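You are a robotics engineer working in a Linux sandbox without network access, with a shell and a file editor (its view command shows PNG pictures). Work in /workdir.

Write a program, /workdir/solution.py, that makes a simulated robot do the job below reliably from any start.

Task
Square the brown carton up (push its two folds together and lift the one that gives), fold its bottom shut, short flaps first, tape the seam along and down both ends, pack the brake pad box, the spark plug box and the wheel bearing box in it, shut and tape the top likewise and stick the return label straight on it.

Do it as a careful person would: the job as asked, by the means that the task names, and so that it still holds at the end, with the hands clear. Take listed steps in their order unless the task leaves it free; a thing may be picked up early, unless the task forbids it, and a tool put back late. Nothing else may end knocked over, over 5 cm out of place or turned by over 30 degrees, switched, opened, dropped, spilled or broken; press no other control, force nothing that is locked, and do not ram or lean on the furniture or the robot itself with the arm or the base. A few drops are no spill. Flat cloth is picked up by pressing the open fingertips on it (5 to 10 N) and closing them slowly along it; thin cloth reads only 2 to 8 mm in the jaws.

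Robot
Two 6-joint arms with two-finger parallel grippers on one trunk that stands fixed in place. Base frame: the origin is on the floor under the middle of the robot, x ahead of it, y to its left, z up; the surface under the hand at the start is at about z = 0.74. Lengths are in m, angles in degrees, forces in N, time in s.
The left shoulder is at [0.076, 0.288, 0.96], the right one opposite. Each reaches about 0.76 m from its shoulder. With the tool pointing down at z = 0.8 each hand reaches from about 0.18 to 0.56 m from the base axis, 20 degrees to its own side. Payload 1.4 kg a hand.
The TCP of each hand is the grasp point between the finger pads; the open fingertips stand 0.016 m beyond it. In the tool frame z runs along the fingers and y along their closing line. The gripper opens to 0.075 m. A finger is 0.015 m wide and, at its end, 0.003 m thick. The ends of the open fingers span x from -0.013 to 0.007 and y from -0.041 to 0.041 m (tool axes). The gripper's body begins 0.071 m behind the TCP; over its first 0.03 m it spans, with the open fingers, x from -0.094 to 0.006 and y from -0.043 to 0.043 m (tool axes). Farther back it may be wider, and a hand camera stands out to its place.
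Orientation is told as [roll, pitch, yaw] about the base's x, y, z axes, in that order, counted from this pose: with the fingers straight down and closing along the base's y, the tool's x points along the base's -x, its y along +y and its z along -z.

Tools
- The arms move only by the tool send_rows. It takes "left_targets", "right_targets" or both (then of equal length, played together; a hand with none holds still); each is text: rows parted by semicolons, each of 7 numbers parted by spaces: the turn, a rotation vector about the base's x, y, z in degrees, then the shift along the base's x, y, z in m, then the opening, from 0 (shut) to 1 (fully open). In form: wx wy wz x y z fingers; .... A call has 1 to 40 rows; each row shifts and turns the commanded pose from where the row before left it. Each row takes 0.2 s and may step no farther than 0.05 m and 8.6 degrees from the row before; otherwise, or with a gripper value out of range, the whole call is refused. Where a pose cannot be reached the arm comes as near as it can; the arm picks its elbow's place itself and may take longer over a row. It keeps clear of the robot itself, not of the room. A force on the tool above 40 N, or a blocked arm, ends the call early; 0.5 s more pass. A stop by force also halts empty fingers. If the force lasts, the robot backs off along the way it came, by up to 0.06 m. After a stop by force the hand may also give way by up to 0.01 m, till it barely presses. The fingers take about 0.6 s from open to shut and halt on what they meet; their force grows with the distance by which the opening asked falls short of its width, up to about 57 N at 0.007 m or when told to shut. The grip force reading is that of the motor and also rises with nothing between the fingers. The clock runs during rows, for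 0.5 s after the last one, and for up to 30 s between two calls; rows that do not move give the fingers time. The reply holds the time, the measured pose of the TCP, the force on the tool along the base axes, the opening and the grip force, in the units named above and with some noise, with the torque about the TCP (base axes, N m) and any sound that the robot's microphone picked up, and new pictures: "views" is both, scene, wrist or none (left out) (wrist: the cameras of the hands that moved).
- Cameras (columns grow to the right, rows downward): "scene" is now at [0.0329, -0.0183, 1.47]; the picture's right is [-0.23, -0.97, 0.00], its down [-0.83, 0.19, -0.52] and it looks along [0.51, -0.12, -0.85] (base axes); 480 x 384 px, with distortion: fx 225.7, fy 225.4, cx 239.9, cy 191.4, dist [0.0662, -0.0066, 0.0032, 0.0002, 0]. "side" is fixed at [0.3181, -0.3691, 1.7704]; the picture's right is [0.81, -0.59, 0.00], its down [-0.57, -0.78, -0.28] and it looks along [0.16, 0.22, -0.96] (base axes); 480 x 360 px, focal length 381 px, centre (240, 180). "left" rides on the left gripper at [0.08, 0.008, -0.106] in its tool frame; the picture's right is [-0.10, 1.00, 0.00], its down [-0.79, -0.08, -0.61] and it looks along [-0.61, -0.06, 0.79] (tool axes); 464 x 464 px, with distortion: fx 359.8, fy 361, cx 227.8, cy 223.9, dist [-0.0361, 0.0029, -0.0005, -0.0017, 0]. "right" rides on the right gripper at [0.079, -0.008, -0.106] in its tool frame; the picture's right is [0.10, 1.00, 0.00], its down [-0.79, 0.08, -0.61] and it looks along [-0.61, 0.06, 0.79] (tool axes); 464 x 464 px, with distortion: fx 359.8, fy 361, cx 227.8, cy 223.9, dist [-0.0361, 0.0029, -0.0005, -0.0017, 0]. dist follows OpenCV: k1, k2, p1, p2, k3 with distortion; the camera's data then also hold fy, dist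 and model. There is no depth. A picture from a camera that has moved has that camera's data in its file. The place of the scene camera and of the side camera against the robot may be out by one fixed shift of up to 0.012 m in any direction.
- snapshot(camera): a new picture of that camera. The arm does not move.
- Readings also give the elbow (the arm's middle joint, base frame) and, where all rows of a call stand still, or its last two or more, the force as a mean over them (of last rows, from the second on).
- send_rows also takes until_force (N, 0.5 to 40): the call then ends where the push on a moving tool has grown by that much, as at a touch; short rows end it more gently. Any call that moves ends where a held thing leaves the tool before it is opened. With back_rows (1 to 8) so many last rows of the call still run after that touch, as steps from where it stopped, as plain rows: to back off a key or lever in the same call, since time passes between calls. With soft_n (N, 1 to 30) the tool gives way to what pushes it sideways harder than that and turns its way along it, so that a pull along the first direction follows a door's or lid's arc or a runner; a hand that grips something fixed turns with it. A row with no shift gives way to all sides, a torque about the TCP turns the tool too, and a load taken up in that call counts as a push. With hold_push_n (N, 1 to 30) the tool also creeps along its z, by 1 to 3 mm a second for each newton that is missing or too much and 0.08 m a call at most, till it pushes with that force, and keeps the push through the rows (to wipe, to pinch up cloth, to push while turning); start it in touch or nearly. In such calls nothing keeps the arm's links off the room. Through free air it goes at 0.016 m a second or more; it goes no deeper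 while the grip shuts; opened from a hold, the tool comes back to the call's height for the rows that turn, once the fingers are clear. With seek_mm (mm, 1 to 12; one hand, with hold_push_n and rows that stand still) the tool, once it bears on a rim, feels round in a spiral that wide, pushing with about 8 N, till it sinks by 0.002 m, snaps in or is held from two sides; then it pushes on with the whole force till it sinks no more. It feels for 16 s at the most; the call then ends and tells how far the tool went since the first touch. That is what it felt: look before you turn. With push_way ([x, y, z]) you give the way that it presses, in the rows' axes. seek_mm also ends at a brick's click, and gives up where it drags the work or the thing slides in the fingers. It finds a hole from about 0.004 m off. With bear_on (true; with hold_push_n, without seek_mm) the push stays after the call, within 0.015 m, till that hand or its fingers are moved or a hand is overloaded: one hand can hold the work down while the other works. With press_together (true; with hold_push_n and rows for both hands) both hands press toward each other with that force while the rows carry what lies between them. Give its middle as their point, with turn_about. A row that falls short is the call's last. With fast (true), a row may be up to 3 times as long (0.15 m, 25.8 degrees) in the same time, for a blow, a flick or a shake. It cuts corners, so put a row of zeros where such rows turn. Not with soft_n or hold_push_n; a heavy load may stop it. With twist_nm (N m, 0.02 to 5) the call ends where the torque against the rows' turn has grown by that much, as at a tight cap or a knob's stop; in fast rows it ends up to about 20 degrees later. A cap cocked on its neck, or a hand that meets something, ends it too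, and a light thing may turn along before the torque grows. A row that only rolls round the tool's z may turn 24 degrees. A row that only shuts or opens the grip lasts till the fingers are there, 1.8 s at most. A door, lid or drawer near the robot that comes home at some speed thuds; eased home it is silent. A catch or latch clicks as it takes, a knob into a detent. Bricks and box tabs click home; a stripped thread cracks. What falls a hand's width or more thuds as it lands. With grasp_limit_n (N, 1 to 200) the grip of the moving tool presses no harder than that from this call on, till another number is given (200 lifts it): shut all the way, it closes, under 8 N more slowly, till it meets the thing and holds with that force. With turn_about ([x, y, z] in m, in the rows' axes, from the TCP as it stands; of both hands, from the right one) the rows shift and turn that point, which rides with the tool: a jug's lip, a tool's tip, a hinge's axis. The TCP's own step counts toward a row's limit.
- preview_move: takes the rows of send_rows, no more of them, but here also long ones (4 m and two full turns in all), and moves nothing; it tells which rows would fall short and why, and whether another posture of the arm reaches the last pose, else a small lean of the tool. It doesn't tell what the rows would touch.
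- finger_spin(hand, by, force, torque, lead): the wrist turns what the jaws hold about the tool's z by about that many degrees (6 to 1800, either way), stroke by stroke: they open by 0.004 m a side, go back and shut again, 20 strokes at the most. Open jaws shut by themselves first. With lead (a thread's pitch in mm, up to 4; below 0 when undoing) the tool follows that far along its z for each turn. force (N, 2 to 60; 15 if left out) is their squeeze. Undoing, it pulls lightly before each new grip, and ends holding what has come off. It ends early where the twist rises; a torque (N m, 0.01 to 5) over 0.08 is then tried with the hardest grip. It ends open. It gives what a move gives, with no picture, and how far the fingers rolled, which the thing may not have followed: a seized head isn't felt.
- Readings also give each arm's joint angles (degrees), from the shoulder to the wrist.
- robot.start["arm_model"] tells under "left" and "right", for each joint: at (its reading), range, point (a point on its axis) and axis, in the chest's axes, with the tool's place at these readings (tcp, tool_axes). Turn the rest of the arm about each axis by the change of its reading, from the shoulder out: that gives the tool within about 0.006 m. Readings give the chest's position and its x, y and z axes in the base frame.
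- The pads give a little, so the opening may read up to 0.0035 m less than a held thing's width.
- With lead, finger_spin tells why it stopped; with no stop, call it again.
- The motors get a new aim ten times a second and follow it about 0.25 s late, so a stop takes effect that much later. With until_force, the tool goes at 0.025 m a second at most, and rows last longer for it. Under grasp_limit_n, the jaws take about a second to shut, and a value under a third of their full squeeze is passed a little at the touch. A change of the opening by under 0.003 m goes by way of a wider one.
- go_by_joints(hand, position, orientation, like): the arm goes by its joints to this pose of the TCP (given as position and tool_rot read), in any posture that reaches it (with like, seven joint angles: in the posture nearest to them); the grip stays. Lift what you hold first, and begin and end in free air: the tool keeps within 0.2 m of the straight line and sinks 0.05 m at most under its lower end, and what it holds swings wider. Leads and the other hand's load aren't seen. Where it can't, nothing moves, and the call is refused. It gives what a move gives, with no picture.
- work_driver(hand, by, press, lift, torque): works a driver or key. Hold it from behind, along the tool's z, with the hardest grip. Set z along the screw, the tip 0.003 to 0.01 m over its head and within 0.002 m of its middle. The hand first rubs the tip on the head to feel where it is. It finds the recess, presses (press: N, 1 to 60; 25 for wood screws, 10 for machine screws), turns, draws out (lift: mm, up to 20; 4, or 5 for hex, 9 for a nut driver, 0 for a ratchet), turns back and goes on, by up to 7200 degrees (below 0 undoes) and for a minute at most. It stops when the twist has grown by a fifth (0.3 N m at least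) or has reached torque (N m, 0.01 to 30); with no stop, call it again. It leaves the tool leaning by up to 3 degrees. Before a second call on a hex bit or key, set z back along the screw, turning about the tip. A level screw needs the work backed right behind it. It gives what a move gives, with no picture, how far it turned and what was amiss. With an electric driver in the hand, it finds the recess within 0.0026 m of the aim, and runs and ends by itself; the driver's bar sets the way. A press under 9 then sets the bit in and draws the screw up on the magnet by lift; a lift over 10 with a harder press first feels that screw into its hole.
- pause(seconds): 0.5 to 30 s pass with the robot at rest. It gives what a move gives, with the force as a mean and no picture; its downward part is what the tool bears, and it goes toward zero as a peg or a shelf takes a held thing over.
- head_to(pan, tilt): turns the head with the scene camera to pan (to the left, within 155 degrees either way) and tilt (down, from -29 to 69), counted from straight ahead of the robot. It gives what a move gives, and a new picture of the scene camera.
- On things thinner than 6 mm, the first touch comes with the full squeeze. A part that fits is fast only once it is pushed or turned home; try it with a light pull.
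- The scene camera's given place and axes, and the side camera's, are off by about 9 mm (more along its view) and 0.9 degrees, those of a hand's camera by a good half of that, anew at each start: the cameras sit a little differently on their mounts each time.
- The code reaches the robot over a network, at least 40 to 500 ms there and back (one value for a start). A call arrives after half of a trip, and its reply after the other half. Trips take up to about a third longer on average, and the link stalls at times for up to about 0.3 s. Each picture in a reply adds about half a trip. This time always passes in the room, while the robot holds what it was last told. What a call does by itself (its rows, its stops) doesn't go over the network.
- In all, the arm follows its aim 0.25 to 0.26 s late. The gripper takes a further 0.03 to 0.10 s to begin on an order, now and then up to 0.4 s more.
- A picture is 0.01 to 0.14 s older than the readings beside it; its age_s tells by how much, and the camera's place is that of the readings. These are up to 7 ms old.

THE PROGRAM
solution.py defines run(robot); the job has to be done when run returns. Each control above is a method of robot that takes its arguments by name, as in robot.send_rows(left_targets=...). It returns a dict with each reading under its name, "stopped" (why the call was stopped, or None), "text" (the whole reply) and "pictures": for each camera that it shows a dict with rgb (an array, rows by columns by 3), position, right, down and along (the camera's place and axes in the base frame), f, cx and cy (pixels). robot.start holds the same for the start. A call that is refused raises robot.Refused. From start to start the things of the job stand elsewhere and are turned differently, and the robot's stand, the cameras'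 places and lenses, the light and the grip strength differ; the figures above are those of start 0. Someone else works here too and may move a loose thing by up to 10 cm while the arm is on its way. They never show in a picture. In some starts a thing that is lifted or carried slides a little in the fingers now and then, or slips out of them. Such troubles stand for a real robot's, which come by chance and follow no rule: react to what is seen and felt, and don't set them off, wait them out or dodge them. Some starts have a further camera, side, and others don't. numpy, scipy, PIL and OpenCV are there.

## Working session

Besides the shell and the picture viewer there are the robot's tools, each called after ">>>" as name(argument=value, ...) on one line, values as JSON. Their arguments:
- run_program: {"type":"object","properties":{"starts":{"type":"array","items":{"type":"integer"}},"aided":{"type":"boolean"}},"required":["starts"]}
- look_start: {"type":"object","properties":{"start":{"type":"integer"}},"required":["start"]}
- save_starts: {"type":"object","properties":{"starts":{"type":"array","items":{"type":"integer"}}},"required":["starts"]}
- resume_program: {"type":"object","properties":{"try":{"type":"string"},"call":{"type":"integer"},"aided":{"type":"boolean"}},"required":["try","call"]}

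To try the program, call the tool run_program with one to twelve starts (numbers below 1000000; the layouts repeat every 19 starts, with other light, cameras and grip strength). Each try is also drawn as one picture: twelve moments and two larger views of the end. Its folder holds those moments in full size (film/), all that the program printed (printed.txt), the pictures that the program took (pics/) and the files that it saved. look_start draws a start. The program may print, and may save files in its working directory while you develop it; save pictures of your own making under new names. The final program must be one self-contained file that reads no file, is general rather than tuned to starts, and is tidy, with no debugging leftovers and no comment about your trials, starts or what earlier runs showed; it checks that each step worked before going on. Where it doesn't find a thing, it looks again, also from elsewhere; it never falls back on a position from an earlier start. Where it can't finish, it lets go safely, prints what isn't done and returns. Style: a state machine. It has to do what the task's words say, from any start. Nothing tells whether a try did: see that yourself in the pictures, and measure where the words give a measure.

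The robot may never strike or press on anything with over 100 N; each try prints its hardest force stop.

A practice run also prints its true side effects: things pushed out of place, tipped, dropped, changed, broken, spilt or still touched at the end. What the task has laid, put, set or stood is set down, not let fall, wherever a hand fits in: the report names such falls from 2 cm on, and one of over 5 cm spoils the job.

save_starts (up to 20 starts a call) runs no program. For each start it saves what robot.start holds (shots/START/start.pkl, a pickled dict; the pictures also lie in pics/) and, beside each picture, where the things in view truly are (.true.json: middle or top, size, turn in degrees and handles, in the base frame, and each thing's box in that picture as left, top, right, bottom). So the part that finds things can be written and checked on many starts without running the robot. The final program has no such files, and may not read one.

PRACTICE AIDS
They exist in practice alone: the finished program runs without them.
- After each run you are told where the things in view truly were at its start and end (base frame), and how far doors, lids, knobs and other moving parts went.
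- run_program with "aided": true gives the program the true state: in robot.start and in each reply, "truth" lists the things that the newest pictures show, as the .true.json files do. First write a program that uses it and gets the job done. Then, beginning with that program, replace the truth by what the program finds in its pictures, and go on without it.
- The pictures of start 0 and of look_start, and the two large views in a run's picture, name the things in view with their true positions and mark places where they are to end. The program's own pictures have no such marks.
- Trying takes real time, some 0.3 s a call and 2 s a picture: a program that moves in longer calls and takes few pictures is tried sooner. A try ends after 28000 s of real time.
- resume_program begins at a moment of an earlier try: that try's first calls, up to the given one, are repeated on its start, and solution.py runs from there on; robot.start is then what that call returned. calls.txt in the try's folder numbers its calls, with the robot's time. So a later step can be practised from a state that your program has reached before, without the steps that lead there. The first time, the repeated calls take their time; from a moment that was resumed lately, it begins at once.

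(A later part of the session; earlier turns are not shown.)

```bash
cd /workdir && sed -n 1,250p src/e_job.py
```

```text
# ---------------------------------------------------------------- the job

PARKED = {h: (vec(0.17, 0.55 * SIDE[h], 1.02), tool(0, -15, 60 * SIDE[h])) for h in HANDS}
SHORT_FLAP_PLACE, LONG_FLAP_PLACE, TAPING_PLACE = (-0.13, 84), (-0.18, 64), (-0.22, 123)


class Job:
    """The state machine. Each state is a method that returns the name of the next one."""

    def __init__(self, body, eyes):
        self.body, self.eyes = body, eyes
        self.things, self.gun, self.gun_home, self.work_x = {}, None, None, None
        self.blank, self.carton, self.face = None, None, 'bottom'
        self.grasp, self.gun_guess = None, None

    # ------------------------------------------------------------ helpers

    def obstacles(self, without=()):
        """Blocks for all but the carton."""
        blocks = [block for name, block in self.things.items() if name not in without]
        return blocks + (gun_blocks(self.gun) if self.gun and 'gun' not in without else [])

    def everything(self):
        own = self.carton.blocks(hollow=True) if self.carton else [blank_block(self.blank)] if self.blank else []
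        return self.obstacles() + own

    def room_at(self, spots, spheres):
        """For each spot, the least gap between the things on the table and these spheres when shifted there."""
        return np.min([distance_to(spots[:, None] + spheres[:, :3], block) - spheres[:, 3] for block in self.obstacles()], axis=(0, 2))

    def park(self):
        self.body.bring(PARKED, self.everything())

    def see_blank(self):
        self.park()
        self.blank = self.eyes.blank(self.blank)
        return self.blank

    def see_carton(self):
        self.park()
        self.carton = self.eyes.carton(self.carton)
        return self.carton

    def place(self, where):
        """The carton as near to a working place as the things on the table let it be."""
        y, toward = where
        spots = np.array([vec(self.work_x + dx, y + dy, TABLE + 0.01) for dx in np.arange(-0.02, 0.04, 0.01) for dy in np.arange(-0.15, 0.04, 0.01)])
        half = vec(LENGTH / 2 + 0.01, WIDTH / 2 + (0.03 if toward < 100 else 0), 0)
        room = self.room_at(spots, np.c_[outline(Block(0 * Z, yawed(toward), half)), np.zeros(80)])
        spot = spots[np.argmax(np.minimum(room, 0.025) - 0.1 * np.linalg.norm(spots[:, :2] - (self.work_x, y), axis=1))]
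        return self.carton.settled(*spot[:2], yawed(toward))

    def is_at(self, where, reach, degrees):
        goal = self.place(where)
        return (np.linalg.norm((goal.centre - self.carton.centre)[:2]) < reach
                and abs(wrap(heading(self.carton.axes[:, 0]) - where[1])) < degrees)

    def best_axes(self, h, options, tips, blocks, opening=0):
        """The first of these tool axes that leaves about the most room with the fingertips at each of the tips."""
        R = np.repeat(options[:, None], len(tips), 1)
        worth = self.body.worth(h, behind(np.array(tips), R), R, [blocks] * len(tips), opening)
        return options[np.argmax(worth > worth.max() - 0.1)]

    def clasp(self, h, way):
        """The best way for a hand to bear on its end wall all along a way: its worth, tool axes in the carton's, and opening.

        Two fingertips across the wall keep the carton from turning and shearing; shut fingers reach farther round.
        """
        tips, found = np.array([pose.at(SIDE[h] * (LENGTH / 2 + 0.008), 0, 0) for pose in way]), []
        for opening, slants in ((0.65, (25, 33, 41, 50)), (0, (45, 55, 62, 68))):
            options, liking = [], []
            for slant in np.radians(slants):
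                for around in np.radians(np.arange(0, 360, 10)):
                    lean = vec(0, math.cos(around), math.sin(around))
                    z = -SIDE[h] * X * math.cos(slant) - lean * math.sin(slant)
                    for flat in (np.cross(X, lean), np.cross(lean, X)):
                        options.append(np.column_stack([np.cross(flat, z), flat, z] if opening else [flat, np.cross(z, flat), z]))
                        liking.append(0.3 + 0.3 * abs(lean[2]) if opening else 0)
            R = np.array([[pose.axes @ option for pose in way] for option in options])
            worth = self.body.worth(h, behind(tips, R), R, [self.obstacles() + pose.blocks() for pose in way], opening, margin=0.01)
            worth = np.minimum(worth, 0.8) + liking
            found.append((worth.max(), options[np.argmax(worth)], opening))
        return max(found, key=lambda option: option[0])

    def carry(self, goal, lift, squeeze=9.0):
        """Clasp the carton by its end walls and set it down at goal. The hands may leave the last of a tipping to it."""
        body, start = self.body, self.carton
        swing, plans = turn_of(goal.axes @ start.axes.T), []
        tipping = np.linalg.norm(swing[:2]) > 45
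        for short in (0, 8, 16, 24) if tipping else (0,):
            way = start.way_to(goal.moved(goal.centre, goal.axes @ turn(-short * X)), 6, lift)
            way[-1] = start.settled(*goal.centre[:2], way[-1].axes)
            found = {h: self.clasp(h, way) for h in HANDS}
            plans.append((min(option[0] for option in found.values()) - short / 60, way, found))
            if plans[-1][0] > 1:
                break
        worth, way, found = max(plans, key=lambda plan: plan[0])
        print('   clasp', round(worth, 2), [(found[h][1][:, 2].round(2), found[h][2]) for h in HANDS], turn_of(way[-1].axes @ goal.axes.T).round())  # DEV
        if worth < -0.5:
            raise NoWay('the hands have no room to clasp the carton')

        def holding(pose, force=0.0, gap=0.0, weight=0.0):
            return {h: (*body.bearing(h, pose.at(SIDE[h] * (LENGTH / 2 + 0.005 + gap), 0, 0), pose.axes @ found[h][1],
                                      weight * Z - SIDE[h] * force * pose.axes[:, 0]), found[h][2]) for h in HANDS}

        body.bring(holding(start, gap=0.03), self.everything())
        body.track([holding(start, gap=0.02), holding(start, gap=0.012)], step=0.015)
        body.follow(holding(start, squeeze), step=0.012, swing=3, rest=1)
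        self.carton, down = goal, goal.moved(goal.centre - 0.005 * Z, way[-1].axes)
        body.follow(side_by_side([holding(pose, squeeze, weight=1.0) for pose in way[1:-1]]), step=0.02, swing=5)
        body.follow(side_by_side([holding(way[-1], squeeze), holding(down, squeeze)]), step=0.008, swing=3)
        body.follow(side_by_side([holding(down), holding(down, gap=0.03)]), step=0.012, swing=3)

    def carry_by_flap(self, goal):
        """Take the empty carton to goal by a long flap, for a clasp would crush it while both ends are open.

        In a tipping, its low edge trails on the table and the flap bends, so that the hand need not turn as far.
        """
        body, way = self.body, self.carton.way_to(goal, 6, 0.003)[1:-1]
        tipping = self.carton.axes[2, 2] < 0.5

        def pinching(pose, grip, share, depth=0.035, bent=True):
            h, i, slant, station, bend = grip
            radial, normal = pose.flap_axes(i, bend * (2 * share - 1))
            z = -SIDE[h] * pose.axes[:, 0] * math.sin(math.radians(slant)) - radial * math.cos(math.radians(slant))
            y = normal * SIDE[h] * (1 if i == 3 else -1)
            R = np.column_stack([np.cross(y, z), y, z])
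            reach = (FLAP - depth) * (radial if bent else pose.axes[:, 2])
            return behind(pose.hinge(i)[0] + SIDE[h] * station * pose.axes[:, 0] + reach, R), R

        plans = []
        for h in HANDS:
            grips = [(h, i, slant, station, bend) for bend in ((18, 28) if tipping else (0,)) for station in (0.02, 0.05)
                     for i in ((3,) if tipping else (2, 3)) for slant in (30, 40, 20, 50, 0)]
            paths = [[pinching(pose, grip, k / 5) for k, pose in enumerate(way)] for grip in grips]
            p, R = (np.array([[pose[k] for pose in path] for path in paths]) for k in (0, 1))
            worth = body.worth(h, p, R, [self.obstacles() + pose.blocks(without=(2, 3)) for pose in way], 0.5, margin=0.01)
            best = np.argmax(worth > worth.max() - 0.15)
            plans.append((worth[best] - grips[best][4] / 100, grips[best], paths[best]))
        worth, grip, path = max(plans, key=lambda plan: plan[0])
        print('   pinch', grip, round(worth, 2))  # DEV
        if worth < -0.3:
            raise NoWay('the hands have no room at the long flaps')
        h = grip[0]
        body.bring({h: (*pinching(way[0], grip, 0, -0.025, False), 0.9)}, self.everything())
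        body.track([{h: pinching(way[0], grip, 0, depth, False)} for depth in (-0.01, 0.015, 0.035)], step=0.02)
        body.grip(h, 0, grasp_limit_n=30)
        if body.width(h) < 0.0008:
            raise Trouble('the hand missed the flap')
        self.carton = goal
        body.follow({h: path[1:]}, step=0.02, swing=5)
        body.track([{h: (path[-1][0] - 0.006 * Z, path[-1][1])}] * 2, step=0.008)
        body.grip(h, 0.9, grasp_limit_n=200)
        body.follow({h: pinching(goal, grip, 1, -0.03, False)}, step=0.02)

    def shift_carton(self, where, state):
        if self.face == 'bottom' and max(self.carton.flaps[:2]) < 80:
            self.carry_by_flap(self.place(where))
        else:
            self.carry(self.place(where), 0.002)
        self.see_carton()
        return state

    # ------------------------------------------------------------ states: squaring

    def survey(self):
        """Look at the table, then show the fingertips to the camera so that it agrees with the hands."""
        self.park()
        self.things, self.gun, edge = self.eyes.survey()
        self.blank = self.eyes.blank(None)
        for x, y, z in ((0.42, -0.2, 0.82), (0.44, -0.17, 0.94), (0.33, -0.17, 0.94)):
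            poses = {h: (behind(vec(x, y + 0.09 * SIDE[h], z), R), R, 0) for h in HANDS for R in [leaning(-80 * SIDE[h], 45, 90 * SIDE[h])]}
            self.body.bring(poses, self.everything())
            self.eyes.note_fingertips()
        self.park()
        self.things, self.gun, edge = self.eyes.survey()
        self.gun_home, self.blank = self.gun, self.eyes.blank(self.blank)
        self.work_x = float(np.clip(edge + 0.12, 0.39, 0.43))
        while self.work_x > edge + 0.1 and distance_to(vec(self.work_x + 0.13, -0.25, 0.78), self.things['stand']) < 0.04:
            self.work_x -= 0.01
        return 'straighten'

    def straighten(self):
        """Drag the flat carton under two fingertips until its folds lie left and right, with room for the hands."""
        body, blank = self.body, self.blank
        middle, error = blank_block(blank).centre, wrap(90 - heading(blank.axes[:, 0]))
        spots = np.array([vec(self.work_x + x, y, middle[2]) for x in np.arange(-0.03, 0.07, 0.01) for y in np.arange(-0.38, -0.13, 0.01)])

        def rating(spots, swing):
            axes, last = yawed(swing) @ blank.axes, abs(error - swing) < 10
            spheres = [np.c_[outline(Block(0 * Z, axes, blank_block(blank).half)), np.zeros(80)]]
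            for h in HANDS if last else ():
                R, cover = axes @ yawed(-90) @ tool(-18 * SIDE[h], -10, 0), hand_spheres(0)
                spheres.append(np.c_[behind(0.215 * SIDE[h] * axes[:, 0], R) + cover[:, :3] @ R.T, cover[:, 3]])
            return np.minimum(self.room_at(spots, np.vstack(spheres)), 0.02) - 0.12 * np.abs(spots - (self.work_x + 0.02, -0.2, middle[2])) @ (1, 0.4, 0)

        if blank.angle > 12 or abs(error) < 8 and rating(middle[None], 0)[0] > rating(spots, error).max() - 0.009:
            return 'square'
        swing = np.clip(error, -32, 32)
        stops = [middle] + [spots[np.argmax(rating(spots, k * swing))] for k in (0.5, 1)]

        def tip(h, k):
            centre = vec(*(np.interp(k, [0, 0.5, 1], [stop[i] for stop in stops]) for i in (0, 1)), TABLE + 0.01)
            return centre + yawed(swing * (k - 0.5)) @ (0.1 * SIDE[h] * Y)

        axes = {h: self.best_axes(h, leanings((25, 35, 48), 10 - SIDE[h] * vec(50, 25, 75), (0, 45, -45, 90, -90)),
                                  [tip(h, k) for k in (0, 0.5, 1)], self.obstacles()) for h in HANDS}

        def pressing(k, force, height=0.0):
            return {h: (*body.bearing(h, tip(h, k) + height * Z, axes[h], -force * Z), 0) for h in HANDS}

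        body.bring(pressing(0, 0, 0.04), self.everything())
        body.follow(pressing(0, 7), step=0.012)
        body.follow(side_by_side([pressing(k, 7) for k in (0.25, 0.5, 0.75, 1)]), step=0.015)
        body.follow(pressing(1, 0, 0.05), step=0.02)
        self.blank = Blank(stops[-1] + yawed(swing) @ (blank.fold - middle), yawed(swing) @ blank.axes, blank.angle)
        self.see_blank()
        return 'straighten'

    def square(self):
        """Push the folds together, lift the right one, and bend the walls past square so that they spring back to it."""
        body, blank = self.body, self.blank
        frame, first = blank.axes @ yawed(-90), blank.angle if blank.angle > 12 else 0

        fold = blank.fold

        def holding(angle, push, gap=0.0, height=0.0, down=0.0, slid=0.0):
            a, radius = math.radians(angle), np.interp(angle, [0, 25, 60, 100], [0.171, 0.168, 0.158, 0.148])
            origin, floating = fold - slid * blank.axes[:, 0], height > 0 or slid > 0
            chord = vec(0, LENGTH + WIDTH * math.cos(a), -WIDTH * math.sin(a))
            right = origin + frame @ vec(0, -LENGTH - radius * math.cos(a) - gap, radius * math.sin(a) + height - 0.004)
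            left = origin + frame @ vec(0, 0.004 + gap, height + (0.012 if slid else -0.002))
            force = push * unit(chord) * (1, 1, angle > 24) - down * Z
            roll = np.interp(angle, [45, 65, 95, 120], [14, 22, 42, 60]), np.interp(angle, [25, 80], [14, 28])
            return {'left': (*body.bearing('left', left, frame @ tool(-roll[0], -10, 0), frame @ vec(0, -0.9 * force[1], -5 * (not floating))), 0),
                    'right': (*body.bearing('right', right, frame @ tool(roll[1], -10, 0), frame @ force), 0)}

        body.bring(holding(first, 0, 0.025, 0.05), self.everything())
        body.follow(holding(first, 0, 0.025, down=3), step=0.015)
        if not first:
            body.follow(side_by_side([holding(0, 8, down=2), holding(0, 20, down=1)]), step=0.006, swing=3, rest=1)
            middle = (body.tip('left') + body.tip('right')) / 2
            fold = fold + blank.axes[:, 0] * ((middle - fold) @ blank.axes[:, 0] + (LENGTH + WIDTH) / 2)
            fold[2] = body.tip('left')[2] + 0.002
            body.follow(side_by_side([holding(angle, 20) for angle in (6, 12, 18, 24)]), step=0.005, swing=3)
        pushes = {30: 12, 37: 10, 45: 8, 55: 6, 68: 5}
        body.follow(side_by_side([holding(angle, push) for angle, push in pushes.items() if angle > min(first, 60)]), step=0.008, swing=3)
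        way = [holding(68, 4.5, slid=slid) for slid in (0.001, 0.06, 0.12)]
```

```bash
cd /workdir && sed -n 250,480p src/e_job.py
```

```text
        way = [holding(68, 4.5, slid=slid) for slid in (0.001, 0.06, 0.12)]
        way += [holding(angle, 3, slid=0.12) for angle in (80, 90, 100, 110, 120)]
        body.follow(side_by_side(way), step=0.008, swing=3)
        fold, hinge = (fold - (0.12 + k) * blank.axes[:, 0] for k in (0, LENGTH))
        body.shift({'left': 0.13 * blank.axes[:, 0] + 0.07 * Z}, step=0.015)

        def bending(angle, force):
            a = math.radians(angle)
            tip = hinge + frame @ vec(0, 0.025, 0) + frame @ vec(0, -math.cos(a), math.sin(a)) * 0.14
            return body.bearing('right', tip, frame @ tool(25, -10, 0), frame @ vec(0, 0.3, -1) * force)

        body.follow({'right': [bending(125, 1), bending(135, 4), bending(140, 8)]}, step=0.008, swing=3, rest=8)
        body.follow({'right': [bending(angle, 0) for angle in (130, 115, 100, 85, 70)]}, step=0.012, swing=3)
        self.blank = Blank(fold + 0.03 * blank.axes[:, 0], blank.axes, 86)
        return 'stand_up' if abs(self.see_blank().angle - 90) < 14 else 'straighten'

    def stand_up(self):
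        blank = self.blank
        middle = blank_block(blank).centre
        self.carton = Carton(middle, blank.axes @ turn(-90 * X)).settled(*middle[:2], blank.axes @ turn(-90 * X))
        self.carry_by_flap(self.place(SHORT_FLAP_PLACE))
        self.see_carton()
        return 'fold_short'

    # ------------------------------------------------------------ states: shutting

    def fold_short(self):
        """Fold the short flaps in, and on past level where there is room, so that they stay down."""
        if not self.is_at(SHORT_FLAP_PLACE, 0.03, 8):
            return self.shift_carton(SHORT_FLAP_PLACE, 'fold_short')
        body, carton = self.body, self.carton
        first, last = carton.flaps[:2], (175, 175 if self.face == 'bottom' else 108)

        def folding(angle, force=0.0, gap=0.0, back=False):
            poses = {}
            for i, h in enumerate(HANDS):
                a = np.clip(angle, 0.59 * (last[i] - 12) - 5 if back else first[i], last[i])
                R = turn(-carton.axes[:, 0] * np.interp(a, [20, 70, 120, 170], [10, 3, 3, 10]))
                R = R @ carton.end_on(i, np.interp(a, [60, 110, 160, 175], [45, 35, 14, 4]))
                normal = carton.flap_axes(i, a)[1]
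                tip = carton.touching(i, a, R, np.interp(a, [60, 140], [0.058, 0.05]), -0.008) + gap * normal
                poses[h] = (*body.bearing(h, tip, R, -force * normal), 0.6)
            return poses

        body.bring(folding(0, gap=0.025), self.everything())
        body.track([folding(0, gap=0.012), folding(0, gap=0.004)], step=0.012)
        body.follow(side_by_side([folding(a, np.interp(a, [0, 30, 150], [2, 4.5, 6])) for a in range(10, 181, 11)]), step=0.012, swing=4, rest=1)
        body.follow(side_by_side([folding(a, back=True) for a in (165, 145, 120, 95, 70, 50)] + [folding(50, gap=0.03, back=True)]), step=0.015)
        carton.flaps[:2] = [0.59 * (a - 12) for a in last]
        flaps = self.see_carton().flaps
        return 'fold_long' if flaps[0] > 88 and flaps[1] > 45 else 'fold_short'

    def fold_long(self):
        """The left hand folds the near flap while the right backs the carton and keeps its short flap down; then they swap."""
        if not self.is_at(LONG_FLAP_PLACE, 0.03, 8):
            return self.shift_carton(LONG_FLAP_PLACE, 'fold_long')
        body, carton = self.body, self.carton
        toward, along, across = heading(carton.axes[:, 0]), *carton.axes.T[:2]
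        job = {'left': (2, leaning(toward - 110, 40)), 'right': (3, leaning(toward + 10, 48, -20))}

        def on_flap(h, angle, force=0 * Z, gap=0.0):
            i, R = job[h]
            return (*body.bearing(h, carton.touching(i, angle, R, 0.066, -0.02) + gap * carton.flap_axes(i, angle)[1], R, force), 0)

        def straddling(height, force=0 * Z, gap=0.0, back=0.0):
            tip = carton.at(-0.085 - back, 0.03 - (WIDTH + CARD) / 2 - gap, HEIGHT / 2 - 0.004 + height)
            return (*body.bearing('right', tip, carton.end_on(1, 57), force), 0.8)

        def fold(h, brace, skew):
            angles, force, goal = np.arange(-20, 111, 2.0), 7.0, 0
            arc = np.array([on_flap(h, a)[0] for a in angles])
            for _ in range(14):
                reached = angles[np.argmin(np.linalg.norm(arc - body.pose(h)[0], axis=1))]
                if reached > 84:
                    return
                force = np.clip(force + 0.12 * (goal - reached), 2, 14)
                goal = min(92, max(goal, reached + 18))
                radial, normal = carton.flap_axes(job[h][0], goal - 8)
                push = -force * normal - 2 * radial
                push += skew * (push @ across) * along
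                body.follow({h: on_flap(h, goal, push), OTHER[h]: brace(-push * (1, 1, 0))}, step=0.015)
            raise Trouble('a long flap does not go down')

        body.bring({'right': straddling(0.04, gap=0.026, back=0.07), 'left': on_flap('left', carton.flaps[2], gap=0.025)}, self.everything())
        body.track([{'right': straddling(0.04, gap=0.026, back=back)} for back in (0.055, 0.03)], step=0.015)
        body.follow({'right': [straddling(0.025, -2 * Z, 0.02, 0.005), straddling(0, -5 * Z, 0.012), straddling(0, -5 * Z)],
                     'left': on_flap('left', carton.flaps[2])}, step=0.012)
        fold('left', lambda force: straddling(0, force - 5 * Z), 0.4)
        body.follow({'left': on_flap('left', 90, -10 * Z), 'right': straddling(0, gap=0.02)}, step=0.015)
        body.follow({'right': straddling(0.04, gap=0.026, back=0.075)}, step=0.02)
        carton.flaps[:3] = 92, 92, 90
        body.bring({'right': on_flap('right', carton.flaps[3], gap=0.025)}, self.everything())
        body.follow({'right': on_flap('right', carton.flaps[3])}, step=0.012)
        fold('right', lambda force: on_flap('left', 90, 0.5 * force - 9 * Z), 0)
        body.follow({h: [on_flap(h, a) for a in (90, 70, 46)] + [on_flap(h, 46, gap=0.025)] for h in HANDS}, step=0.015)
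        carton.flaps[2:] = 48, 48
        return 'take_gun' if min(self.see_carton().flaps[2:]) > 35 else 'fold_short'

    # ------------------------------------------------------------ states: taping

    def gun_holding(self, gun, force=0 * Z, weight=GUN_WEIGHT):
        """The command under which the gun in the right hand is at this pose and its roller exerts that force."""
        loads = [(gun[0] + gun[1] @ ROLLER, force), (gun[0] + gun[1] @ vec(-0.02, -0.01, 0), weight * Z)]
        return self.body.arms['right'].pushing(*compose(gun, self.grasp), loads)

    def grasp_worth(self, guns, grasp):
        """For each list of gun poses, how well the right hand can have this grasp at all of them."""
        p, R = (np.array([[compose(gun, grasp)[k] for gun in way] for way in guns]) for k in (0, 1))
        return self.body.worth('right', p, R, [self.obstacles(without=['gun']) + [self.carton.hull()]] * p.shape[1], 0.75, margin=0.01)

    def pick_gun(self, grasp):
        body = self.body
        p, R = compose(self.gun, grasp)
        body.bring({'right': (p + 0.06 * Z, R, 0.75)}, self.everything())
        body.track([{'right': (p + height * Z, R)} for height in (0.04, 0.015, 0, 0)], step=0.02)
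        body.grip('right', 0, grasp_limit_n=200, rest=1)
        if not 0.012 < body.width('right') < 0.035:
            raise Trouble('the hand missed the handle of the tape gun')
        self.grasp, gun, self.gun = grasp, self.gun, None
        hub, axes = invert(grasp)
        body.load['right'] = np.c_[hub + GUN_SPHERES[:, :3] @ axes.T, GUN_SPHERES[:, 3]]
        self.gun_guess = gun
        body.follow({'right': [self.gun_holding((gun[0] + height * Z, gun[1])) for height in (0.0, 0.05)]}, step=0.015)

    def put_gun(self, gun):
        body = self.body
        body.travel('right', self.gun_holding((gun[0] + 0.05 * Z, gun[1])), self.everything())
        body.follow({'right': [self.gun_holding((gun[0] + 0.01 * Z, gun[1])), self.gun_holding((gun[0] - 0.004 * Z, gun[1]), weight=0)]}, step=0.01)
        self.drop_gun(gun)

    def drop_gun(self, gun):
        self.body.grip('right', 0.75)
        self.body.load['right'], self.grasp, self.gun = np.zeros((0, 4)), None, gun
        self.body.shift({'right': 0.07 * Z}, step=0.02)

    def see_gun(self):
        self.park()
        self.gun = self.eyes.gun(self.gun)
        return self.gun

    def gun_rest(self):
        """A place near its own where the gun lies so that the hand can take it both ways round."""
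        hub, axes = self.gun_home
        middle, blocks = hub + axes @ GUN_MIDDLE, [self.things['stand'], Block(vec(self.work_x, -0.2, TABLE), np.eye(3), vec(0.15, 0.19, 0.2))]
        guns = [(middle + vec(x, y, 0) - yawed(toward) @ GUN_MIDDLE, yawed(toward))
                for toward in range(35, 80, 8) for x in np.arange(-0.09, 0.04, 0.03) for y in np.arange(-0.09, 0.07, 0.03)]
        worth = np.minimum(*(self.grasp_worth([[gun] for gun in guns], gun_grasp(20, backward)) for backward in (True, False)))
        for k, gun in enumerate(guns):
            spots = np.vstack([outline(block) for block in gun_blocks(gun)])
            room = min(distance_to(spots, block).min() for block in blocks)
            beyond = max(0, middle[1] - 0.02 - gun[0][1]) + max(0, self.work_x - 0.02 - gun[0][0])
            worth[k] = min(worth[k], room / 0.02) - 2 * np.linalg.norm(gun[0] - hub) - 10 * beyond
        return guns[np.argmax(worth)]

    def take_gun(self):
        """Taping needs the hand's camera on the side of the gun's head; the wrist reaches that only once the gun is turned."""
        if not self.is_at(TAPING_PLACE, 0.025, 5):
            return self.shift_carton(TAPING_PLACE, 'take_gun')
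        gun = self.see_gun()
        if self.grasp_worth([[gun]], gun_grasp(20, True))[0] < 0.6:
            rest = self.gun_rest()
            self.pick_gun(max((gun_grasp(pitch, False) for pitch in (20, 30, 10, 40)), key=lambda grasp: self.grasp_worth([[gun, rest]], grasp)[0]))
            self.put_gun(rest)
            return 'take_gun'
        self.pick_gun(gun_grasp(20, True))
        return 'tape'

    def tape(self):
        """Roll up the right end wall, along the seam and down the left end wall while the left hand holds the carton."""
        body, carton, arm = self.body, self.carton, self.body.arms['right']
        along, top = carton.axes[:, 0], HEIGHT / 2 + 0.003
        lag, offset = np.zeros(6), np.zeros(3)

        def gun_at(station, height, lean):
            return gun_rolling(carton.at(station, 0, top + height) - offset, along, lean)

        def roll(station, height, lean, force=0 * Z, times=1):
            gun = gun_at(station, height, lean)
            for _ in range(times):
                body.follow({'right': arm.chain(arm.angles(*self.gun_holding(gun, force))[0] + lag)[:2]}, step=0.012, swing=4)
                held = compose(body.pose('right'), invert(self.grasp))
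                miss = gun[0] + gun[1] @ ROLLER - held[0] - held[1] @ ROLLER
                give = unit(force) * (miss @ unit(force)) if force.any() else 0
                error = arm.angles(*compose((gun[0] - give, gun[1]), self.grasp))[0] - arm.angles(*body.pose('right'))[0]
                lag[:] += 0.6 * error * min(1, 0.012 / np.linalg.norm(miss - give + 1e-9))
            return held

        def on_seam(height, force):
            return (*body.bearing('left', carton.at(0.06, 0, top + height), carton.end_on(0, 42), -force * Z), 0.4)

        body.bring({'right': self.gun_holding(gun_at(-0.175, -0.045, -20)), 'left': on_seam(0.085, 0)}, self.everything())
        body.follow({'left': [on_seam(0.05, 4), on_seam(0, 15)]}, step=0.012)
        carton.flaps = [90] * 4
        offset += self.eyes.roller(roll(-0.175, -0.045, -20, times=3), carton)
        roll(-0.17, -0.045, -20, times=2)
        for height in (-0.045, -0.045, -0.033, -0.022, -0.012):
            roll(-0.14, height, -20, 6 * along)
        roll(-0.14, -0.003, -15, 2 * along)
        for way in ((-0.14, 0.008, -10), (-0.137, 0.018, 0), (-0.127, 0.022, 10), (-0.112, 0.02, 20)):
            roll(*way)
        for station in np.arange(-0.105, -0.01, 0.018):
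            roll(station, 0.012, 25, -7 * Z)
        body.follow({'left': on_seam(0.03, 0)}, step=0.02)
        top_way = [(0.01, 0.012, 28), (0.035, 0.012, 32), (0.06, 0.012, 36), (0.085, 0.012, 42), (0.105, 0.012, 48)]
        corner, options = carton.at(0.1, -0.068, top), leanings(range(20, 76, 9), range(-135, 1, 12), range(-90, 91, 45))
        others = [compose(gun_at(*way), self.grasp) for way in top_way[::2] + [(0.136, -0.012, 62), (0.136, -0.052, 62)]]
        R = np.repeat(options[:, None], len(others), 1)
        worth = body.worth('left', behind(corner, R), R, [self.obstacles() + [carton.trunk()]] * len(others), 0, others, margin=0.03)
        R = options[np.argmax(worth)]
        print('   corner', worth.max().round(2), Rotation.from_matrix(R @ DOWN).as_euler('ZYZ', degrees=True).round())  # DEV
        body.bring({'left': (behind(corner + 0.03 * Z, R), R, 0)}, self.everything())
        body.follow({'left': body.bearing('left', corner, R, -14 * Z)}, step=0.015)
        for way in top_way:
            roll(*way, -6 * Z)
        for way in ((0.118, 0.014, 52), (0.13, 0.016, 56), (0.14, 0.008, 60), (0.14, -0.006, 62)):
            roll(*way)
        for height in (-0.015, -0.027, -0.04, -0.052):
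            roll(0.138, height, 62, -5 * along)
        for lean in (52, 42, 34):
            roll(0.138, -0.052, lean, -4 * along)
        for way in ((0.15, -0.052, 26), (0.165, -0.052, 16), (0.18, -0.052, 8), (0.2, -0.052, 8), (0.22, -0.04, 8)):
            roll(*way)
        body.follow({'left': (behind(corner + 0.05 * Z, R), R)}, step=0.02)
        body.bring({'left': PARKED['left']}, self.everything())
        self.put_gun(self.gun_guess)
        self.see_carton()
        return 'turn_over' if self.face == 'bottom' else 'return_gun'
```

```bash
cd /workdir && ls dev && cat dev/j.sh dev/truth.py dev/jhook.py dev/xstep.py
```

```text
aik.py
b.sh
base.py
cam.py
cart.py
dry.py
dry2.py
gun.py
hook.py
j.sh
jhook.py
kin.py
last.sh
lay.py
lg.py
lib.py
mk.sh
mont.py
off.py
ops.py
ops2.py
ops3.py
ops4.py
rs.sh
st.py
truth.py
x0.py
x1.py
x10.py
x2.py
x3.py
x4.py
x5.py
x6.py
x7.py
x8.py
x9.py
xroute.py
xstep.py
y1.py
y2.py
y3.py
y4.py
y5.py
#!/bin/bash
# j.sh TRY CALL [STOP states] | j.sh - START [STOP]; PY="python appended", job state = last mark <= CALL
cd /workdir; t=$1; c=$2; echo "STOP='''$3'''.split()" > /tmp/st.py
if [ $t = - ]; then a=$c; else python3 dev/st.py $t $c >> /tmp/st.py; a="$t $c"
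python3 -c "
import pickle,glob;print('JOB=%r'%[m for m in pickle.load(open(glob.glob('runs/${t}_*/marks.pkl')[0],'rb')) if m['n']<=$c][-1])" >> /tmp/st.py; fi
echo "STEP=[]; CAMS='side'; $PY" > /tmp/e.py
cat src/a_geo.py src/b_body.py src/c_model.py $EYES src/e_job.py dev/hook.py dev/truth.py /tmp/st.py dev/jhook.py /tmp/e.py dev/xroute.py dev/xstep.py $EXTRA > solution.py
python3 dev/dry2.py $a 2>&1 | grep -vE "^[0-9]+ .*Fl \["
STAND_X={11:0.53,16:0.55,2:0.68,5:0.66}
class TruthEyes:
    def __init__(s,b): s.b=b; s.headed=False
    def T(s):
        if not s.headed: s.b.call('head_to',pan=-15,tilt=55); s.headed=True
        else: s.b.call('snapshot',camera='scene')
        return s.b.truth()
    def survey(s):
        T={**{t['name']:t for t in s.b.robot.start.get('truth',[])},**s.T()}; th={}
        if DRY: T=DRYTRUTH
        for n,k in(('brake pad box','brake'),('spark plug box','spark'),('wheel bearing box','bearing'),('label feeder','feeder')):
            if n not in T: continue
            t=T[n]; th[k]=Block(A(*t['centre']),yawed(t['yaw']),A(*t['size'])/2)
        c=T['brown carton']['centre']; th['stand']=Block(A(min(c[0]+0.2,0.72)+0.095,-0.2,0.87),np.eye(3),A(.095,.25,.135))
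        return th,s.gun_of(T['red tape gun']),np.clip(c[0]-0.15,0.17,0.33)
    def note_fingertips(s): s.b.call('snapshot',camera='scene'); [s.b.call('snapshot',camera=h) for h in HANDS if not DRY and s.b.aim[h][0][2]<0.9]
    def gun_of(s,t): G=yawed(t['yaw']); return A(*t['centre'])-G@A(-0.0365,-0.0085,0),G
    def gun(s,guess):
        T=s.T(); return guess if DRY else s.gun_of(T['red tape gun'])
    def box(s,name,guess):
        T=s.T()
        if DRY: return guess
        t=[v for n,v in T.items() if name in n][0]; return Block(A(*t['centre']),yawed(t['yaw']),A(*t['size'])/2)
    def blank(s,guess):
        T=s.T()
        if DRY and guess: return guess
        if DRY: T=DRYTRUTH
        w=T.get('brown carton left wall',T.get('brown carton right wall',{'now':2})); c=T['brown carton']; ax=yawed(c['yaw']+180)
        for n in('back wall','back bottom flap','back top flap'):
            if 'brown carton '+n in T:
                d=A(*T['brown carton '+n]['centre'])-A(*c['centre']); w={'now':round(math.degrees(math.atan2(d[2]-0.004,-d@ax[:,0])),1)}; break
        f=A(*c['centre'])+0.12*ax[:,0]; f[2]=0.74; print('   blank',f,c['yaw'],w['now'],'tilt',c['tilt']); return Blank(f,ax,w['now'])
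    def carton(s,guess):
        T=s.T()
        if DRY: return guess
        P=lambda n:A(*T['brown carton'+n]['centre']) if 'brown carton'+n in T else None
        for u,v in((' left wall',' right wall'),(' back wall','')):
            if P(u) is not None and P(v) is not None: c=(P(u)+P(v))/2; break
        else: c=P('')+0.085*np.sign((guess.centre-P(''))@yawed(T['brown carton']['yaw'])[:,1])*yawed(T['brown carton']['yaw'])[:,1]
        hd=heading(guess.axes[:,0]); yaw=hd+wrap(T['brown carton']['yaw']-hd,180)
        K=guess.settled(c[0],c[1],yawed(yaw-hd)@guess.axes); K=Carton(K.centre,K.axes,K.flaps,K.legs)
        for n,t in T.items():
            if n.endswith('flap') and (A(*t['centre'])-c)@K.axes[:,2]>-0.02:
                d=K.axes.T@(A(*t['centre'])-c); K.flaps[(2+int(d[1]<0)) if ('front' in n or 'back' in n) else int(d[0]<0)]=t['now']
        print('   carton',c,'h',yaw,'tilt',T['brown carton']['tilt'],np.round(K.flaps),'shear',T.get('brown carton left wall',{}).get('now'),'legs',[round(t['now']) for n,t in T.items() if n.endswith('flap') and (A(*t['centre'])-c)@K.axes[:,2]<-0.02])
        return K
    def roller(s,held,K):
        T=s.T()
        if not DRY: s.b.call('snapshot',camera='left')
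        if DRY or 'red tape gun' not in T: return 0*Z
        t=T['red tape gun']; c=A(*t['centre']); d=c-A(*t['handles'][0]); Tv=K.axes[:,0]
        al=math.degrees(math.atan2(-d@Tv,-d[2]))-10.3; o,G=gun_rolling(0*Z,Tv,al); ro=c-G@GUN_MIDDLE+G@ROLLER+K.axes[:,1]*(d@K.axes[:,1])*1.45
        off=ro-held[0]-held[1]@ROLLER; print('   roller off',K.axes.T@off); return off
import base64, traceback
DRY='dry' in sys.argv[0]
def freeze(o):
    if isinstance(o,Carton): return ('$C',o.centre.tolist(),o.axes.tolist(),[float(v) for v in o.flaps],o.legs)
    if isinstance(o,np.ndarray): return ('$A',o.tolist())
    if hasattr(o,'_fields'): return ('$N',type(o).__name__,[freeze(v) for v in o])
    if isinstance(o,dict): return {k:freeze(v) for k,v in o.items()}
    if isinstance(o,(list,tuple)): return type(o)(freeze(v) for v in o)
    return o.item() if isinstance(o,np.generic) else o
def thaw(o):
    if isinstance(o,tuple) and o and isinstance(o[0],str) and o[0][:1]=='$':
        return Carton(np.array(o[1]),np.array(o[2]),o[3],o[4]) if o[0]=='$C' else np.array(o[1]) if o[0]=='$A' else globals()[o[1]](*thaw(o[2]))
    if isinstance(o,dict): return {k:thaw(v) for k,v in o.items()}
    if isinstance(o,(list,tuple)): return type(o)(thaw(v) for v in o)
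    return o
def run(robot):
    b=Dev(robot,globals().get('STATE')); job=Job(b,TruthEyes(b)); state='survey'; marks=[]; b.job=job
    if 'JOB' in globals():
        state=JOB['state']; job.__dict__.update(thaw(JOB['job'])); b.load={h:v.reshape(-1,4) for h,v in thaw(JOB['load']).items()}; job.eyes.headed=True
    try:
        for _ in range(40):
            marks.append(dict(n=b.n,state=state,job=freeze({k:v for k,v in job.__dict__.items() if k not in('body','eyes')}),load=freeze(b.load)))
            print('##',b.n,state)
            if state in STOP or not hasattr(job,state) or sum(m['state']==state for m in marks[-5:])>3: break
            state=getattr(job,state)()
    except Trouble as e: print('TROUBLE',b.n,e,[v for k,v in b.last.items() if 'reach' in k],[f.lineno for f in traceback.extract_tb(e.__traceback__)][1:])
    finally: b.flush(); pickle.dump(marks,open('marks.pkl','wb'))
_follow=Body.follow
def follow(s,paths,**k):
    fr=sys._getframe(1).f_code.co_name
    if fr in STEP and not DRY:
        P={h:[p] if isinstance(p,tuple) else p for h,p in paths.items()}
        for i in range(max(map(len,P.values()))):
            _follow(s,{h:p[min(i,len(p)-1)] for h,p in P.items()},**k)
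            for c in CAMS.split() if s.n>=globals().get('FROM',0) else (): s.call('snapshot',camera=c)
            T=s.truth(); c=T.get('brown carton',{})
            print(s.n,*['%s %s F %s'%(h[0],*((s.tip(h).round(3),s.force(h).round()) if fr!='roll' else (rollpos(s),(s.job.carton.axes.T@s.force(h)).round()))) for h in P],c.get('centre'),c.get('yaw'),c.get('tilt'),' '.join('%s %.0f'%(''.join(w[0] for w in n.split()[2:]),t['now']) for n,t in T.items() if 'now' in t and abs(t['now'])>2.5))
    else: _follow(s,paths,**k)
Body.follow=follow
def rollpos(s):
    g=compose(s.pose('right'),invert(s.job.grasp)); K=s.job.carton; return '%s al %.0f'%((K.axes.T@(g[0]+g[1]@ROLLER-K.centre)-0.053*Z).round(3),math.degrees(math.atan2(-g[1][:,0]@K.axes[:,0],-g[1][2,0])))
```

```bash
cd /workdir && cat dev/hook.py dev/dry2.py dev/st.py dev/xroute.py dev/off.py dev/mont.py dev/base.py; cat runs/056*/printed.txt | cut -c1-200
```

```text
import pickle, sys, time
np.set_printoptions(precision=4,suppress=True,linewidth=200)
A=vec
def R2rpy(R): return Rotation.from_matrix(R@DOWN).as_euler('xyz',degrees=True)
class Dev(Body):
    def __init__(s,robot,state=None):
        if state and 'arm_model' not in robot.start:
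            robot.start['arm_model']=ARM
        Body.__init__(s,robot); s.log=[]; s.n=0; s.last=robot.start
        if state:
            s.aim={h:(np.array(state[h][0]),tool(*state[h][1])) for h in HANDS}; s.opening={h:state[h][2] for h in HANDS}; s.n=state['n']
    def state(s):
        d={h:([round(float(v),5) for v in s.aim[h][0]],[round(float(v),3) for v in R2rpy(s.aim[h][1])],float(s.opening[h])) for h in HANDS}; d['n']=s.n
        return d
    def call(s,name,**k):
        if s.log: s.log[-1]['state']=s.state()
        r=Body.call(s,name,**k); s.n+=1; s.last=r
        if 'heard' in r.get('text',''): print('   >>',s.n,r['text'].split('heard')[1].split('\n')[0])
        s.log.append(dict(n=s.n,name=name,state=s.state(),r={k:v for k,v in s.reading.items() if k!='pictures'},pics={c:{a:b for a,b in p.items() if a!='rgb'} for c,p in r['pictures'].items()}))
        for c,p in r['pictures'].items(): cv2.imwrite('c%03d_%s.png'%(s.n,c),np.ascontiguousarray(p['rgb'][:,:,::-1]))
        return r
    def flush(s):
        if s.log: s.log[-1]['state']=s.state()
        pickle.dump(s.log,open('log.pkl','wb'))
    def truth(s): return {t['name']:t for t in s.last.get('truth') or []}
    def rep(s,tag='',cam='scene'):
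        for c in cam.split(): s.call('snapshot',camera=c)
        T=s.truth(); c=T.get('brown carton',{})
        print(s.n,tag,'Fl',s.force('left').round(),'Fr',s.force('right').round(),c.get('centre'),c.get('yaw'),c.get('tilt'),'|',' '.join('%s %.0f'%(''.join(w[0] for w in n.split()[2:]),t['now']) for n,t in T.items() if 'now' in t and 'back wall' not in n and abs(t['now'])>2.5))
        for n,t in T.items():
            if ('tape' in n or 'strip' in n) and 'gun' not in n: print(t)
def run(robot):
    b=Dev(robot,globals().get('STATE'))
    try: exp(b)
    except Trouble as e: print('TROUBLE',b.n,e,[v for k,v in b.last.items() if 'reach' in k])
    finally: b.flush()
def seq(L): return {h:[w[h] for w in L] for h in L[0]}
ARM={'left': {'at': [35.11, 22.28, 0.0, 83.17, 74.2, 90.71, 34.28], 'range': [[-148.0, 173.0], [-88.0, 118.0], [0.0, 0.0], [2.0, 175.0], [-88.0, 88.0], [2.0, 178.0], [-118.0, 118.0]], 'point': [[0.06, 0.3, -0.0409], [0.0763, 0.2885, 0.0], [0.0763, 0.2885, 0.0], [0.1582, 0.2309, 0.2443], [0.3645, 0.0859, 0.2368], [0.3972, 0.0629, 0.1631], [0.3653, 0.0859, 0.1275]], 'axis': [[0.0, 0.0, -1.0], [0.5752, 0.818, 0.0], [0.0, 0.0, 0.0], [0.5752, 0.818, 0.0], [0.5752, 0.818, 0.0], [0.818, -0.5752, 0.006], [-0.012, -0.0068, 0.9999]], 'slides': [False, False, False, False, False, False, False], 'tcp': [0.3229, 0.0874, -0.004], 'tool_axes': [[-0.9998, 0.0145, -0.0119], [0.0144, 0.9999, 0.0069], [0.012, 0.0068, -0.9999]]}, 'right': {'at': [8.15, 2.92, 0.0, 107.4, 69.72, 90.65, 7.78], 'range': [[-148.0, 173.0], [-88.0, 118.0], [0.0, 0.0], [2.0, 175.0], [-88.0, 88.0], [2.0, 178.0], [-118.0, 118.0]], 'point': [[0.06, -0.3, -0.0409], [0.0798, -0.2971, 0.0], [0.0798, -0.2971, 0.0], [0.0931, -0.2952, 0.2637], [0.3412, -0.2597, 0.2348], [0.3802, -0.2541, 0.1608], [0.3412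, -0.2601, 0.1255]], 'axis': [[0.0, 0.0, 1.0], [-0.1417, 0.9899, 0.0], [0.0, 0.0, 0.0], [-0.1417, 0.9899, 0.0], [-0.1417, 0.9899, 0.0], [-0.9899, -0.1417, 0.0006], [0.001, -0.0113, -0.9999]], 'slides': [False, False, False, False, False, False, False], 'tcp': [0.2973, -0.2619, -0.0055], 'tool_axes': [[-1.0, -0.0064, -0.0009], [-0.0064, 0.9999, -0.0113], [0.001, -0.0113, -0.9999]]}}
import sys,pickle,os,glob,numpy as np
os.makedirs('/tmp/dry',exist_ok=True); src=open('/workdir/solution.py').read(); os.chdir('/tmp/dry')
G={}; exec(compile(src,'solution.py','exec'),G); tool,turn,R2rpy,Arm=[G[k] for k in('tool','turn','R2rpy','Arm')]
if os.environ.get('STIFF'): Arm.STIFFNESS=Arm.STIFFNESS*1e6
class Fake:
    class Refused(Exception): pass
    def __init__(s,a):
        if len(a)==1: s.start=pickle.load(open(f'/workdir/shots/{a[0]}/start.pkl','rb'))
        else:
            L=pickle.load(open(glob.glob(f'/workdir/runs/{a[0]}_*/log.pkl')[0],'rb')); e=[e for e in L if e['n']==int(a[1])][0]; s.start=dict(e['r'],pictures={})
        s.k={h:Arm(G['ARM'][h],np.array([0,0,.96])) for h in G['ARM']}; s.r=dict(s.start); s.n=int(a[1]) if len(a)>1 else 0
        s.c={h:(np.array(s.r[h+'_position']),tool(*s.r[h+'_tool_rot'])) for h in s.k}
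        if 'STATE' in G: s.c={h:(np.array(G['STATE'][h][0]),tool(*G['STATE'][h][1])) for h in s.k}
        s.r={k:v for k,v in s.r.items() if 'reach' not in k}
        s.things={n:G['Block'](np.array(t['centre']),G['yawed'](t['yaw']),np.array(t['size'])/2) for n,t in G.get('DRYTRUTH',{}).items() if 'size' in t and (n.endswith('box') or 'feeder' in n or 'gun' in n)}
    def out(s,cam=None):
        s.n+=1
        for h in s.k: s.r[h+'_position']=list(s.c[h][0]); s.r[h+'_tool_rot']=list(R2rpy(s.c[h][1]))
        s.r['left_opening']=s.r['right_opening']=0.02
        s.r['pictures']={cam:dict(rgb=np.zeros((8,8,3),np.uint8))} if cam else {}; s.r['stopped']=None
        return dict(s.r)
    def send_rows(s,**k):
        for h in s.k:
            if h+'_targets' in k:
                bad=[]; hit={}
                for i,row in enumerate(k[h+'_targets'].split(';')):
                    x=np.array(row.split(),float); s.c[h]=(s.c[h][0]+x[3:6],turn(x[:3])@s.c[h][1]); m=s.k[h].room(*s.c[h])
                    if m<0: bad.append((round(float(m),1),i,np.degrees(s.k[h].angles(*s.c[h])[0]).round()))
                    if s.things and os.environ.get('STIFF'):
                        cs,rs=s.k[h].spheres(s.k[h].angles(*s.c[h])[0],G['hand_spheres'](x[6]))
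                        for nm,bl in s.things.items():
                            g=(G['distance_to'](cs,bl)-rs).min()
                            if g<min(0.004,hit.get(nm,1)): hit[nm]=round(float(g),3)
                if hit: print(s.n+1,h,'NEAR',hit)
                if bad: print(s.n+1,h,s.c[h][0].round(3),'BAD',len(bad),min(bad,key=lambda b:b[0]))
        return s.out()
    def snapshot(s,camera): return s.out(camera)
    def pause(s,seconds): return s.out()
    def head_to(s,pan,tilt): return s.out('scene')
if len(sys.argv)==2:
    import json; G['DRYTRUTH']={'red tape gun':dict(centre=[0.484,-0.52,0.769],yaw=10)}
    for f in glob.glob(f'/workdir/shots/{sys.argv[1]}/pics/*.true.json'):
        T=json.load(open(f)); G['DRYTRUTH'].update({t['name']:t for t in (T if isinstance(T,list) else T.get('things',T))})
G['run'](Fake(sys.argv[1:]))
import sys,pickle,glob
L=pickle.load(open(glob.glob(f'/workdir/runs/{sys.argv[1]}_*/log.pkl')[0],'rb'))
e=[e for e in L if len(sys.argv)<3 or e['n']<=int(sys.argv[2])][-1]; print('STATE=%r'%e['state'])
_route=Body.route
def route(s,h,start,goal,blocks,margin=0.025):
    try: return _route(s,h,start,goal,blocks,margin)
    except NoWay:
        for p in(start,goal):
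            q=s.arms[h].angles(*p)[0]; g=s.gaps(h,q,blocks)[0]; print(h,p[0],np.degrees(q).round(),'room',s.arms[h].room(*p).round(),'gap',g.min().round(3),g.argmin(),'own',s.gaps(h,q,blocks,None,False)[0].min().round(3))
        raise
Body.route=route
import pickle,glob,json
exec(open('/workdir/dev/kin.py').read()); exec(open('/workdir/dev/cam.py').read())
np.set_printoptions(precision=4,suppress=True,linewidth=200)
def shot(i,c): return Cam(pickle.load(open(f'/workdir/shots/{i}/start.pkl','rb'))['pictures'][c])
def rundir(t): return glob.glob(f'/workdir/runs/{int(t):03d}_*')[0]
def entry(t,n): return [e for e in pickle.load(open(rundir(t)+'/log.pkl','rb')) if e['n']==n][0]
def pic(t,n,c): return Cam(dict(entry(t,n)['pics'][c],rgb=cv2.imread(rundir(t)+'/c%03d_%s.png'%(n,c))[:,:,::-1].copy()))
def save(ims,cols=9,name='a'):
    h=max(m.shape[0] for m in ims); w=max(m.shape[1] for m in ims); cols=min(cols,len(ims)); W=np.zeros((h*((len(ims)+cols-1)//cols),w*cols,3),np.uint8)
    for i,m in enumerate(ims): W[i//cols*h:i//cols*h+m.shape[0],i%cols*w:i%cols*w+m.shape[1]]=m
    cv2.imwrite(f'/workdir/v/{name}.png',W[:,:,::-1])
import sys,glob,os
from PIL import Image,ImageDraw
# usage: mont.py cols scale [crop=l,t,r,b] [rot] files...
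a=sys.argv[1:]; cols=int(a[0]); sc=float(a[1]); crop=None; rot=False; fs=[]
for x in a[2:]:
    if x.startswith('crop='): crop=tuple(map(int,x[5:].split(',')))
    elif x=='rot': rot=True
    else: fs.append(x)
ims=[]
for f in fs:
    m=Image.open(f).convert('RGB')
    if rot and ('left' in f or 'right' in f): m=m.rotate(180)
    if crop: m=m.crop(crop)
    m=m.resize((int(m.width*sc),int(m.height*sc)),Image.LANCZOS)
    ImageDraw.Draw(m).text((3,3),os.path.basename(f)[:-4],fill=(255,255,0)); ims.append(m)
w=max(m.width for m in ims); h=max(m.height for m in ims)
W=Image.new('RGB',(w*min(cols,len(ims)),h*((len(ims)+cols-1)//cols)))
for i,m in enumerate(ims): W.paste(m,((i%cols)*w,(i//cols)*h))
W.save('/workdir/v/a.png'); print(W.size)
exec(open('/workdir/src/a_geo.py').read()); exec(open('/workdir/src/b_body.py').read()); exec(open('/workdir/src/c_model.py').read()); exec(open('/workdir/dev/hook.py').read())
class _R:
    start=pickle.load(open('/workdir/shots/14/start.pkl','rb'))
B=Body(_R)
## 123 take_gun
## 135 take_gun
## 144 tape
148 r [-0.175 -0.    -0.047] al -21 F [-1. -1. -3.] [0.366, -0.267, 0.876] -58.0 90 lbf 92 fbf 81 lw 91 bbf 54 bw 89 rbf 94 btf 5
149 r [-0.175 -0.    -0.047] al -21 F [-3. -0. -4.] [0.366, -0.267, 0.876] -58.0 90 lbf 92 fbf 81 lw 91 bbf 54 bw 89 rbf 94 btf 5
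150 r [-0.174  0.003 -0.049] al -20 F [ 2.  0. -5.] [0.366, -0.267, 0.876] -58.0 90 lbf 92 fbf 81 lw 91 bbf 54 bw 89 rbf 94 btf 5
   roller off [ 0.0091  0.0056 -0.0045]
153 r [-0.183 -0.004 -0.032] al -18 F [ 2.  1. -5.] [0.366, -0.267, 0.876] -58.0 90 lbf 92 fbf 81 lw 91 bbf 54 bw 89 rbf 94 rw 91
154 r [-0.179 -0.004 -0.034] al -19 F [ 4.  2. -5.] [0.366, -0.267, 0.876] -58.0 90 lbf 92 fbf 81 lw 91 bbf 54 bw 89 rbf 94 rw 91
   >> 155 : rip
155 r [-0.143 -0.005 -0.052] al -22 F [-9.  0. -3.] [0.366, -0.267, 0.876] -58.0 90 lbf 92 fbf 81 lw 91 bbf 54 bw 89 rbf 94 rw 91
156 r [-0.143 -0.006 -0.046] al -21 F [-9. -0. -4.] [0.366, -0.267, 0.876] -58.0 90 lbf 92 fbf 81 lw 91 bbf 54 bw 89 rbf 94 rw 91
157 r [-0.142 -0.006 -0.038] al -21 F [-6. -0. -6.] [0.366, -0.267, 0.876] -58.0 90 lbf 92 fbf 81 lw 91 bbf 54 bw 89 rbf 94 rw 91
   >> 158 : rip
158 r [-0.142 -0.006 -0.023] al -20 F [-5.  0. -6.] [0.366, -0.267, 0.876] -58.0 90 lbf 92 fbf 81 lw 91 bbf 54 bw 89 rbf 94 rw 91
   >> 159 : rip
159 r [-0.142 -0.006 -0.004] al -20 F [-5. -1. -6.] [0.366, -0.267, 0.876] -58.0 90 lbf 92 fbf 81 lw 91 bbf 54 bw 89 rbf 94 rw 91
160 r [-0.14  -0.005  0.012] al -16 F [-5. -1. -1.] [0.366, -0.267, 0.876] -58.0 90 lbf 92 fbf 81 lw 91 bbf 54 bw 89 rbf 94 rw 91
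161 r [-0.141 -0.003  0.018] al -10 F [-4. -1. -2.] [0.366, -0.267, 0.876] -58.0 90 lbf 92 fbf 81 lw 91 bbf 54 bw 89 rbf 94 rw 91
162 r [-0.137 -0.004  0.028] al -1 F [-3. -1. -2.] [0.366, -0.267, 0.876] -58.0 90 lbf 92 fbf 81 lw 91 bbf 54 bw 89 rbf 94 rw 91
163 r [-0.135 -0.004  0.03 ] al 10 F [-2. -1. -1.] [0.366, -0.267, 0.876] -58.0 90 lbf 92 fbf 81 lw 91 bbf 54 bw 89 rbf 94 rw 91
164 r [-0.134 -0.006  0.033] al 22 F [-2. -2. -1.] [0.366, -0.267, 0.876] -58.0 90 lbf 92 fbf 81 lw 91 bbf 54 bw 89 rbf 94 rw 91
165 r [-0.137  0.008  0.012] al 28 F [-4. -2.  2.] [0.366, -0.267, 0.876] -58.0 90 lbf 92 fbf 82 lw 91 bbf 55 bw 89 rbf 94 rw 91
166 r [-0.134  0.008  0.013] al 30 F [-7. -1.  0.] [0.366, -0.267, 0.876] -58.0 90 lbf 92 fbf 82 lw 91 bbf 55 bw 89 rbf 94 rw 91
167 r [-0.127  0.016  0.012] al 31 F [-9. -0. -1.] [0.363, -0.265, 0.876] -59.0 90 lbf 92 fbf 82 lw 91 bbf 55 bw 89 rbf 94 rw 91
168 r [-0.115  0.027  0.011] al 32 F [-10.   1.  -1.] [0.351, -0.257, 0.876] -63.0 90 lbf 92 fbf 87 lw 91 bbf 58 bw 89 rbf 94 rw 91
169 r [-0.035 -0.006  0.019] al 25 F [-1. -0.  3.] [0.349, -0.253, 0.876] -64.0 90 lbf 92 fbf 90 lw 91 bbf 39 bw 89 rbf 94 rw 91
   >> 170 : snap
170 r [-0.013 -0.012  0.018] al 24 F [-2. -1.  4.] [0.349, -0.253, 0.876] -64.0 90 lbf 93 fbf 90 lw 91 bbf 36 bw 89 rbf 95 rw 91
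TROUBLE 171 a move was cut short: out of reach ['row 2 (row 2: the arm would meet the other arm; short by 0.01 m and 1.0 degrees)'] [994, 1159, 264]
```

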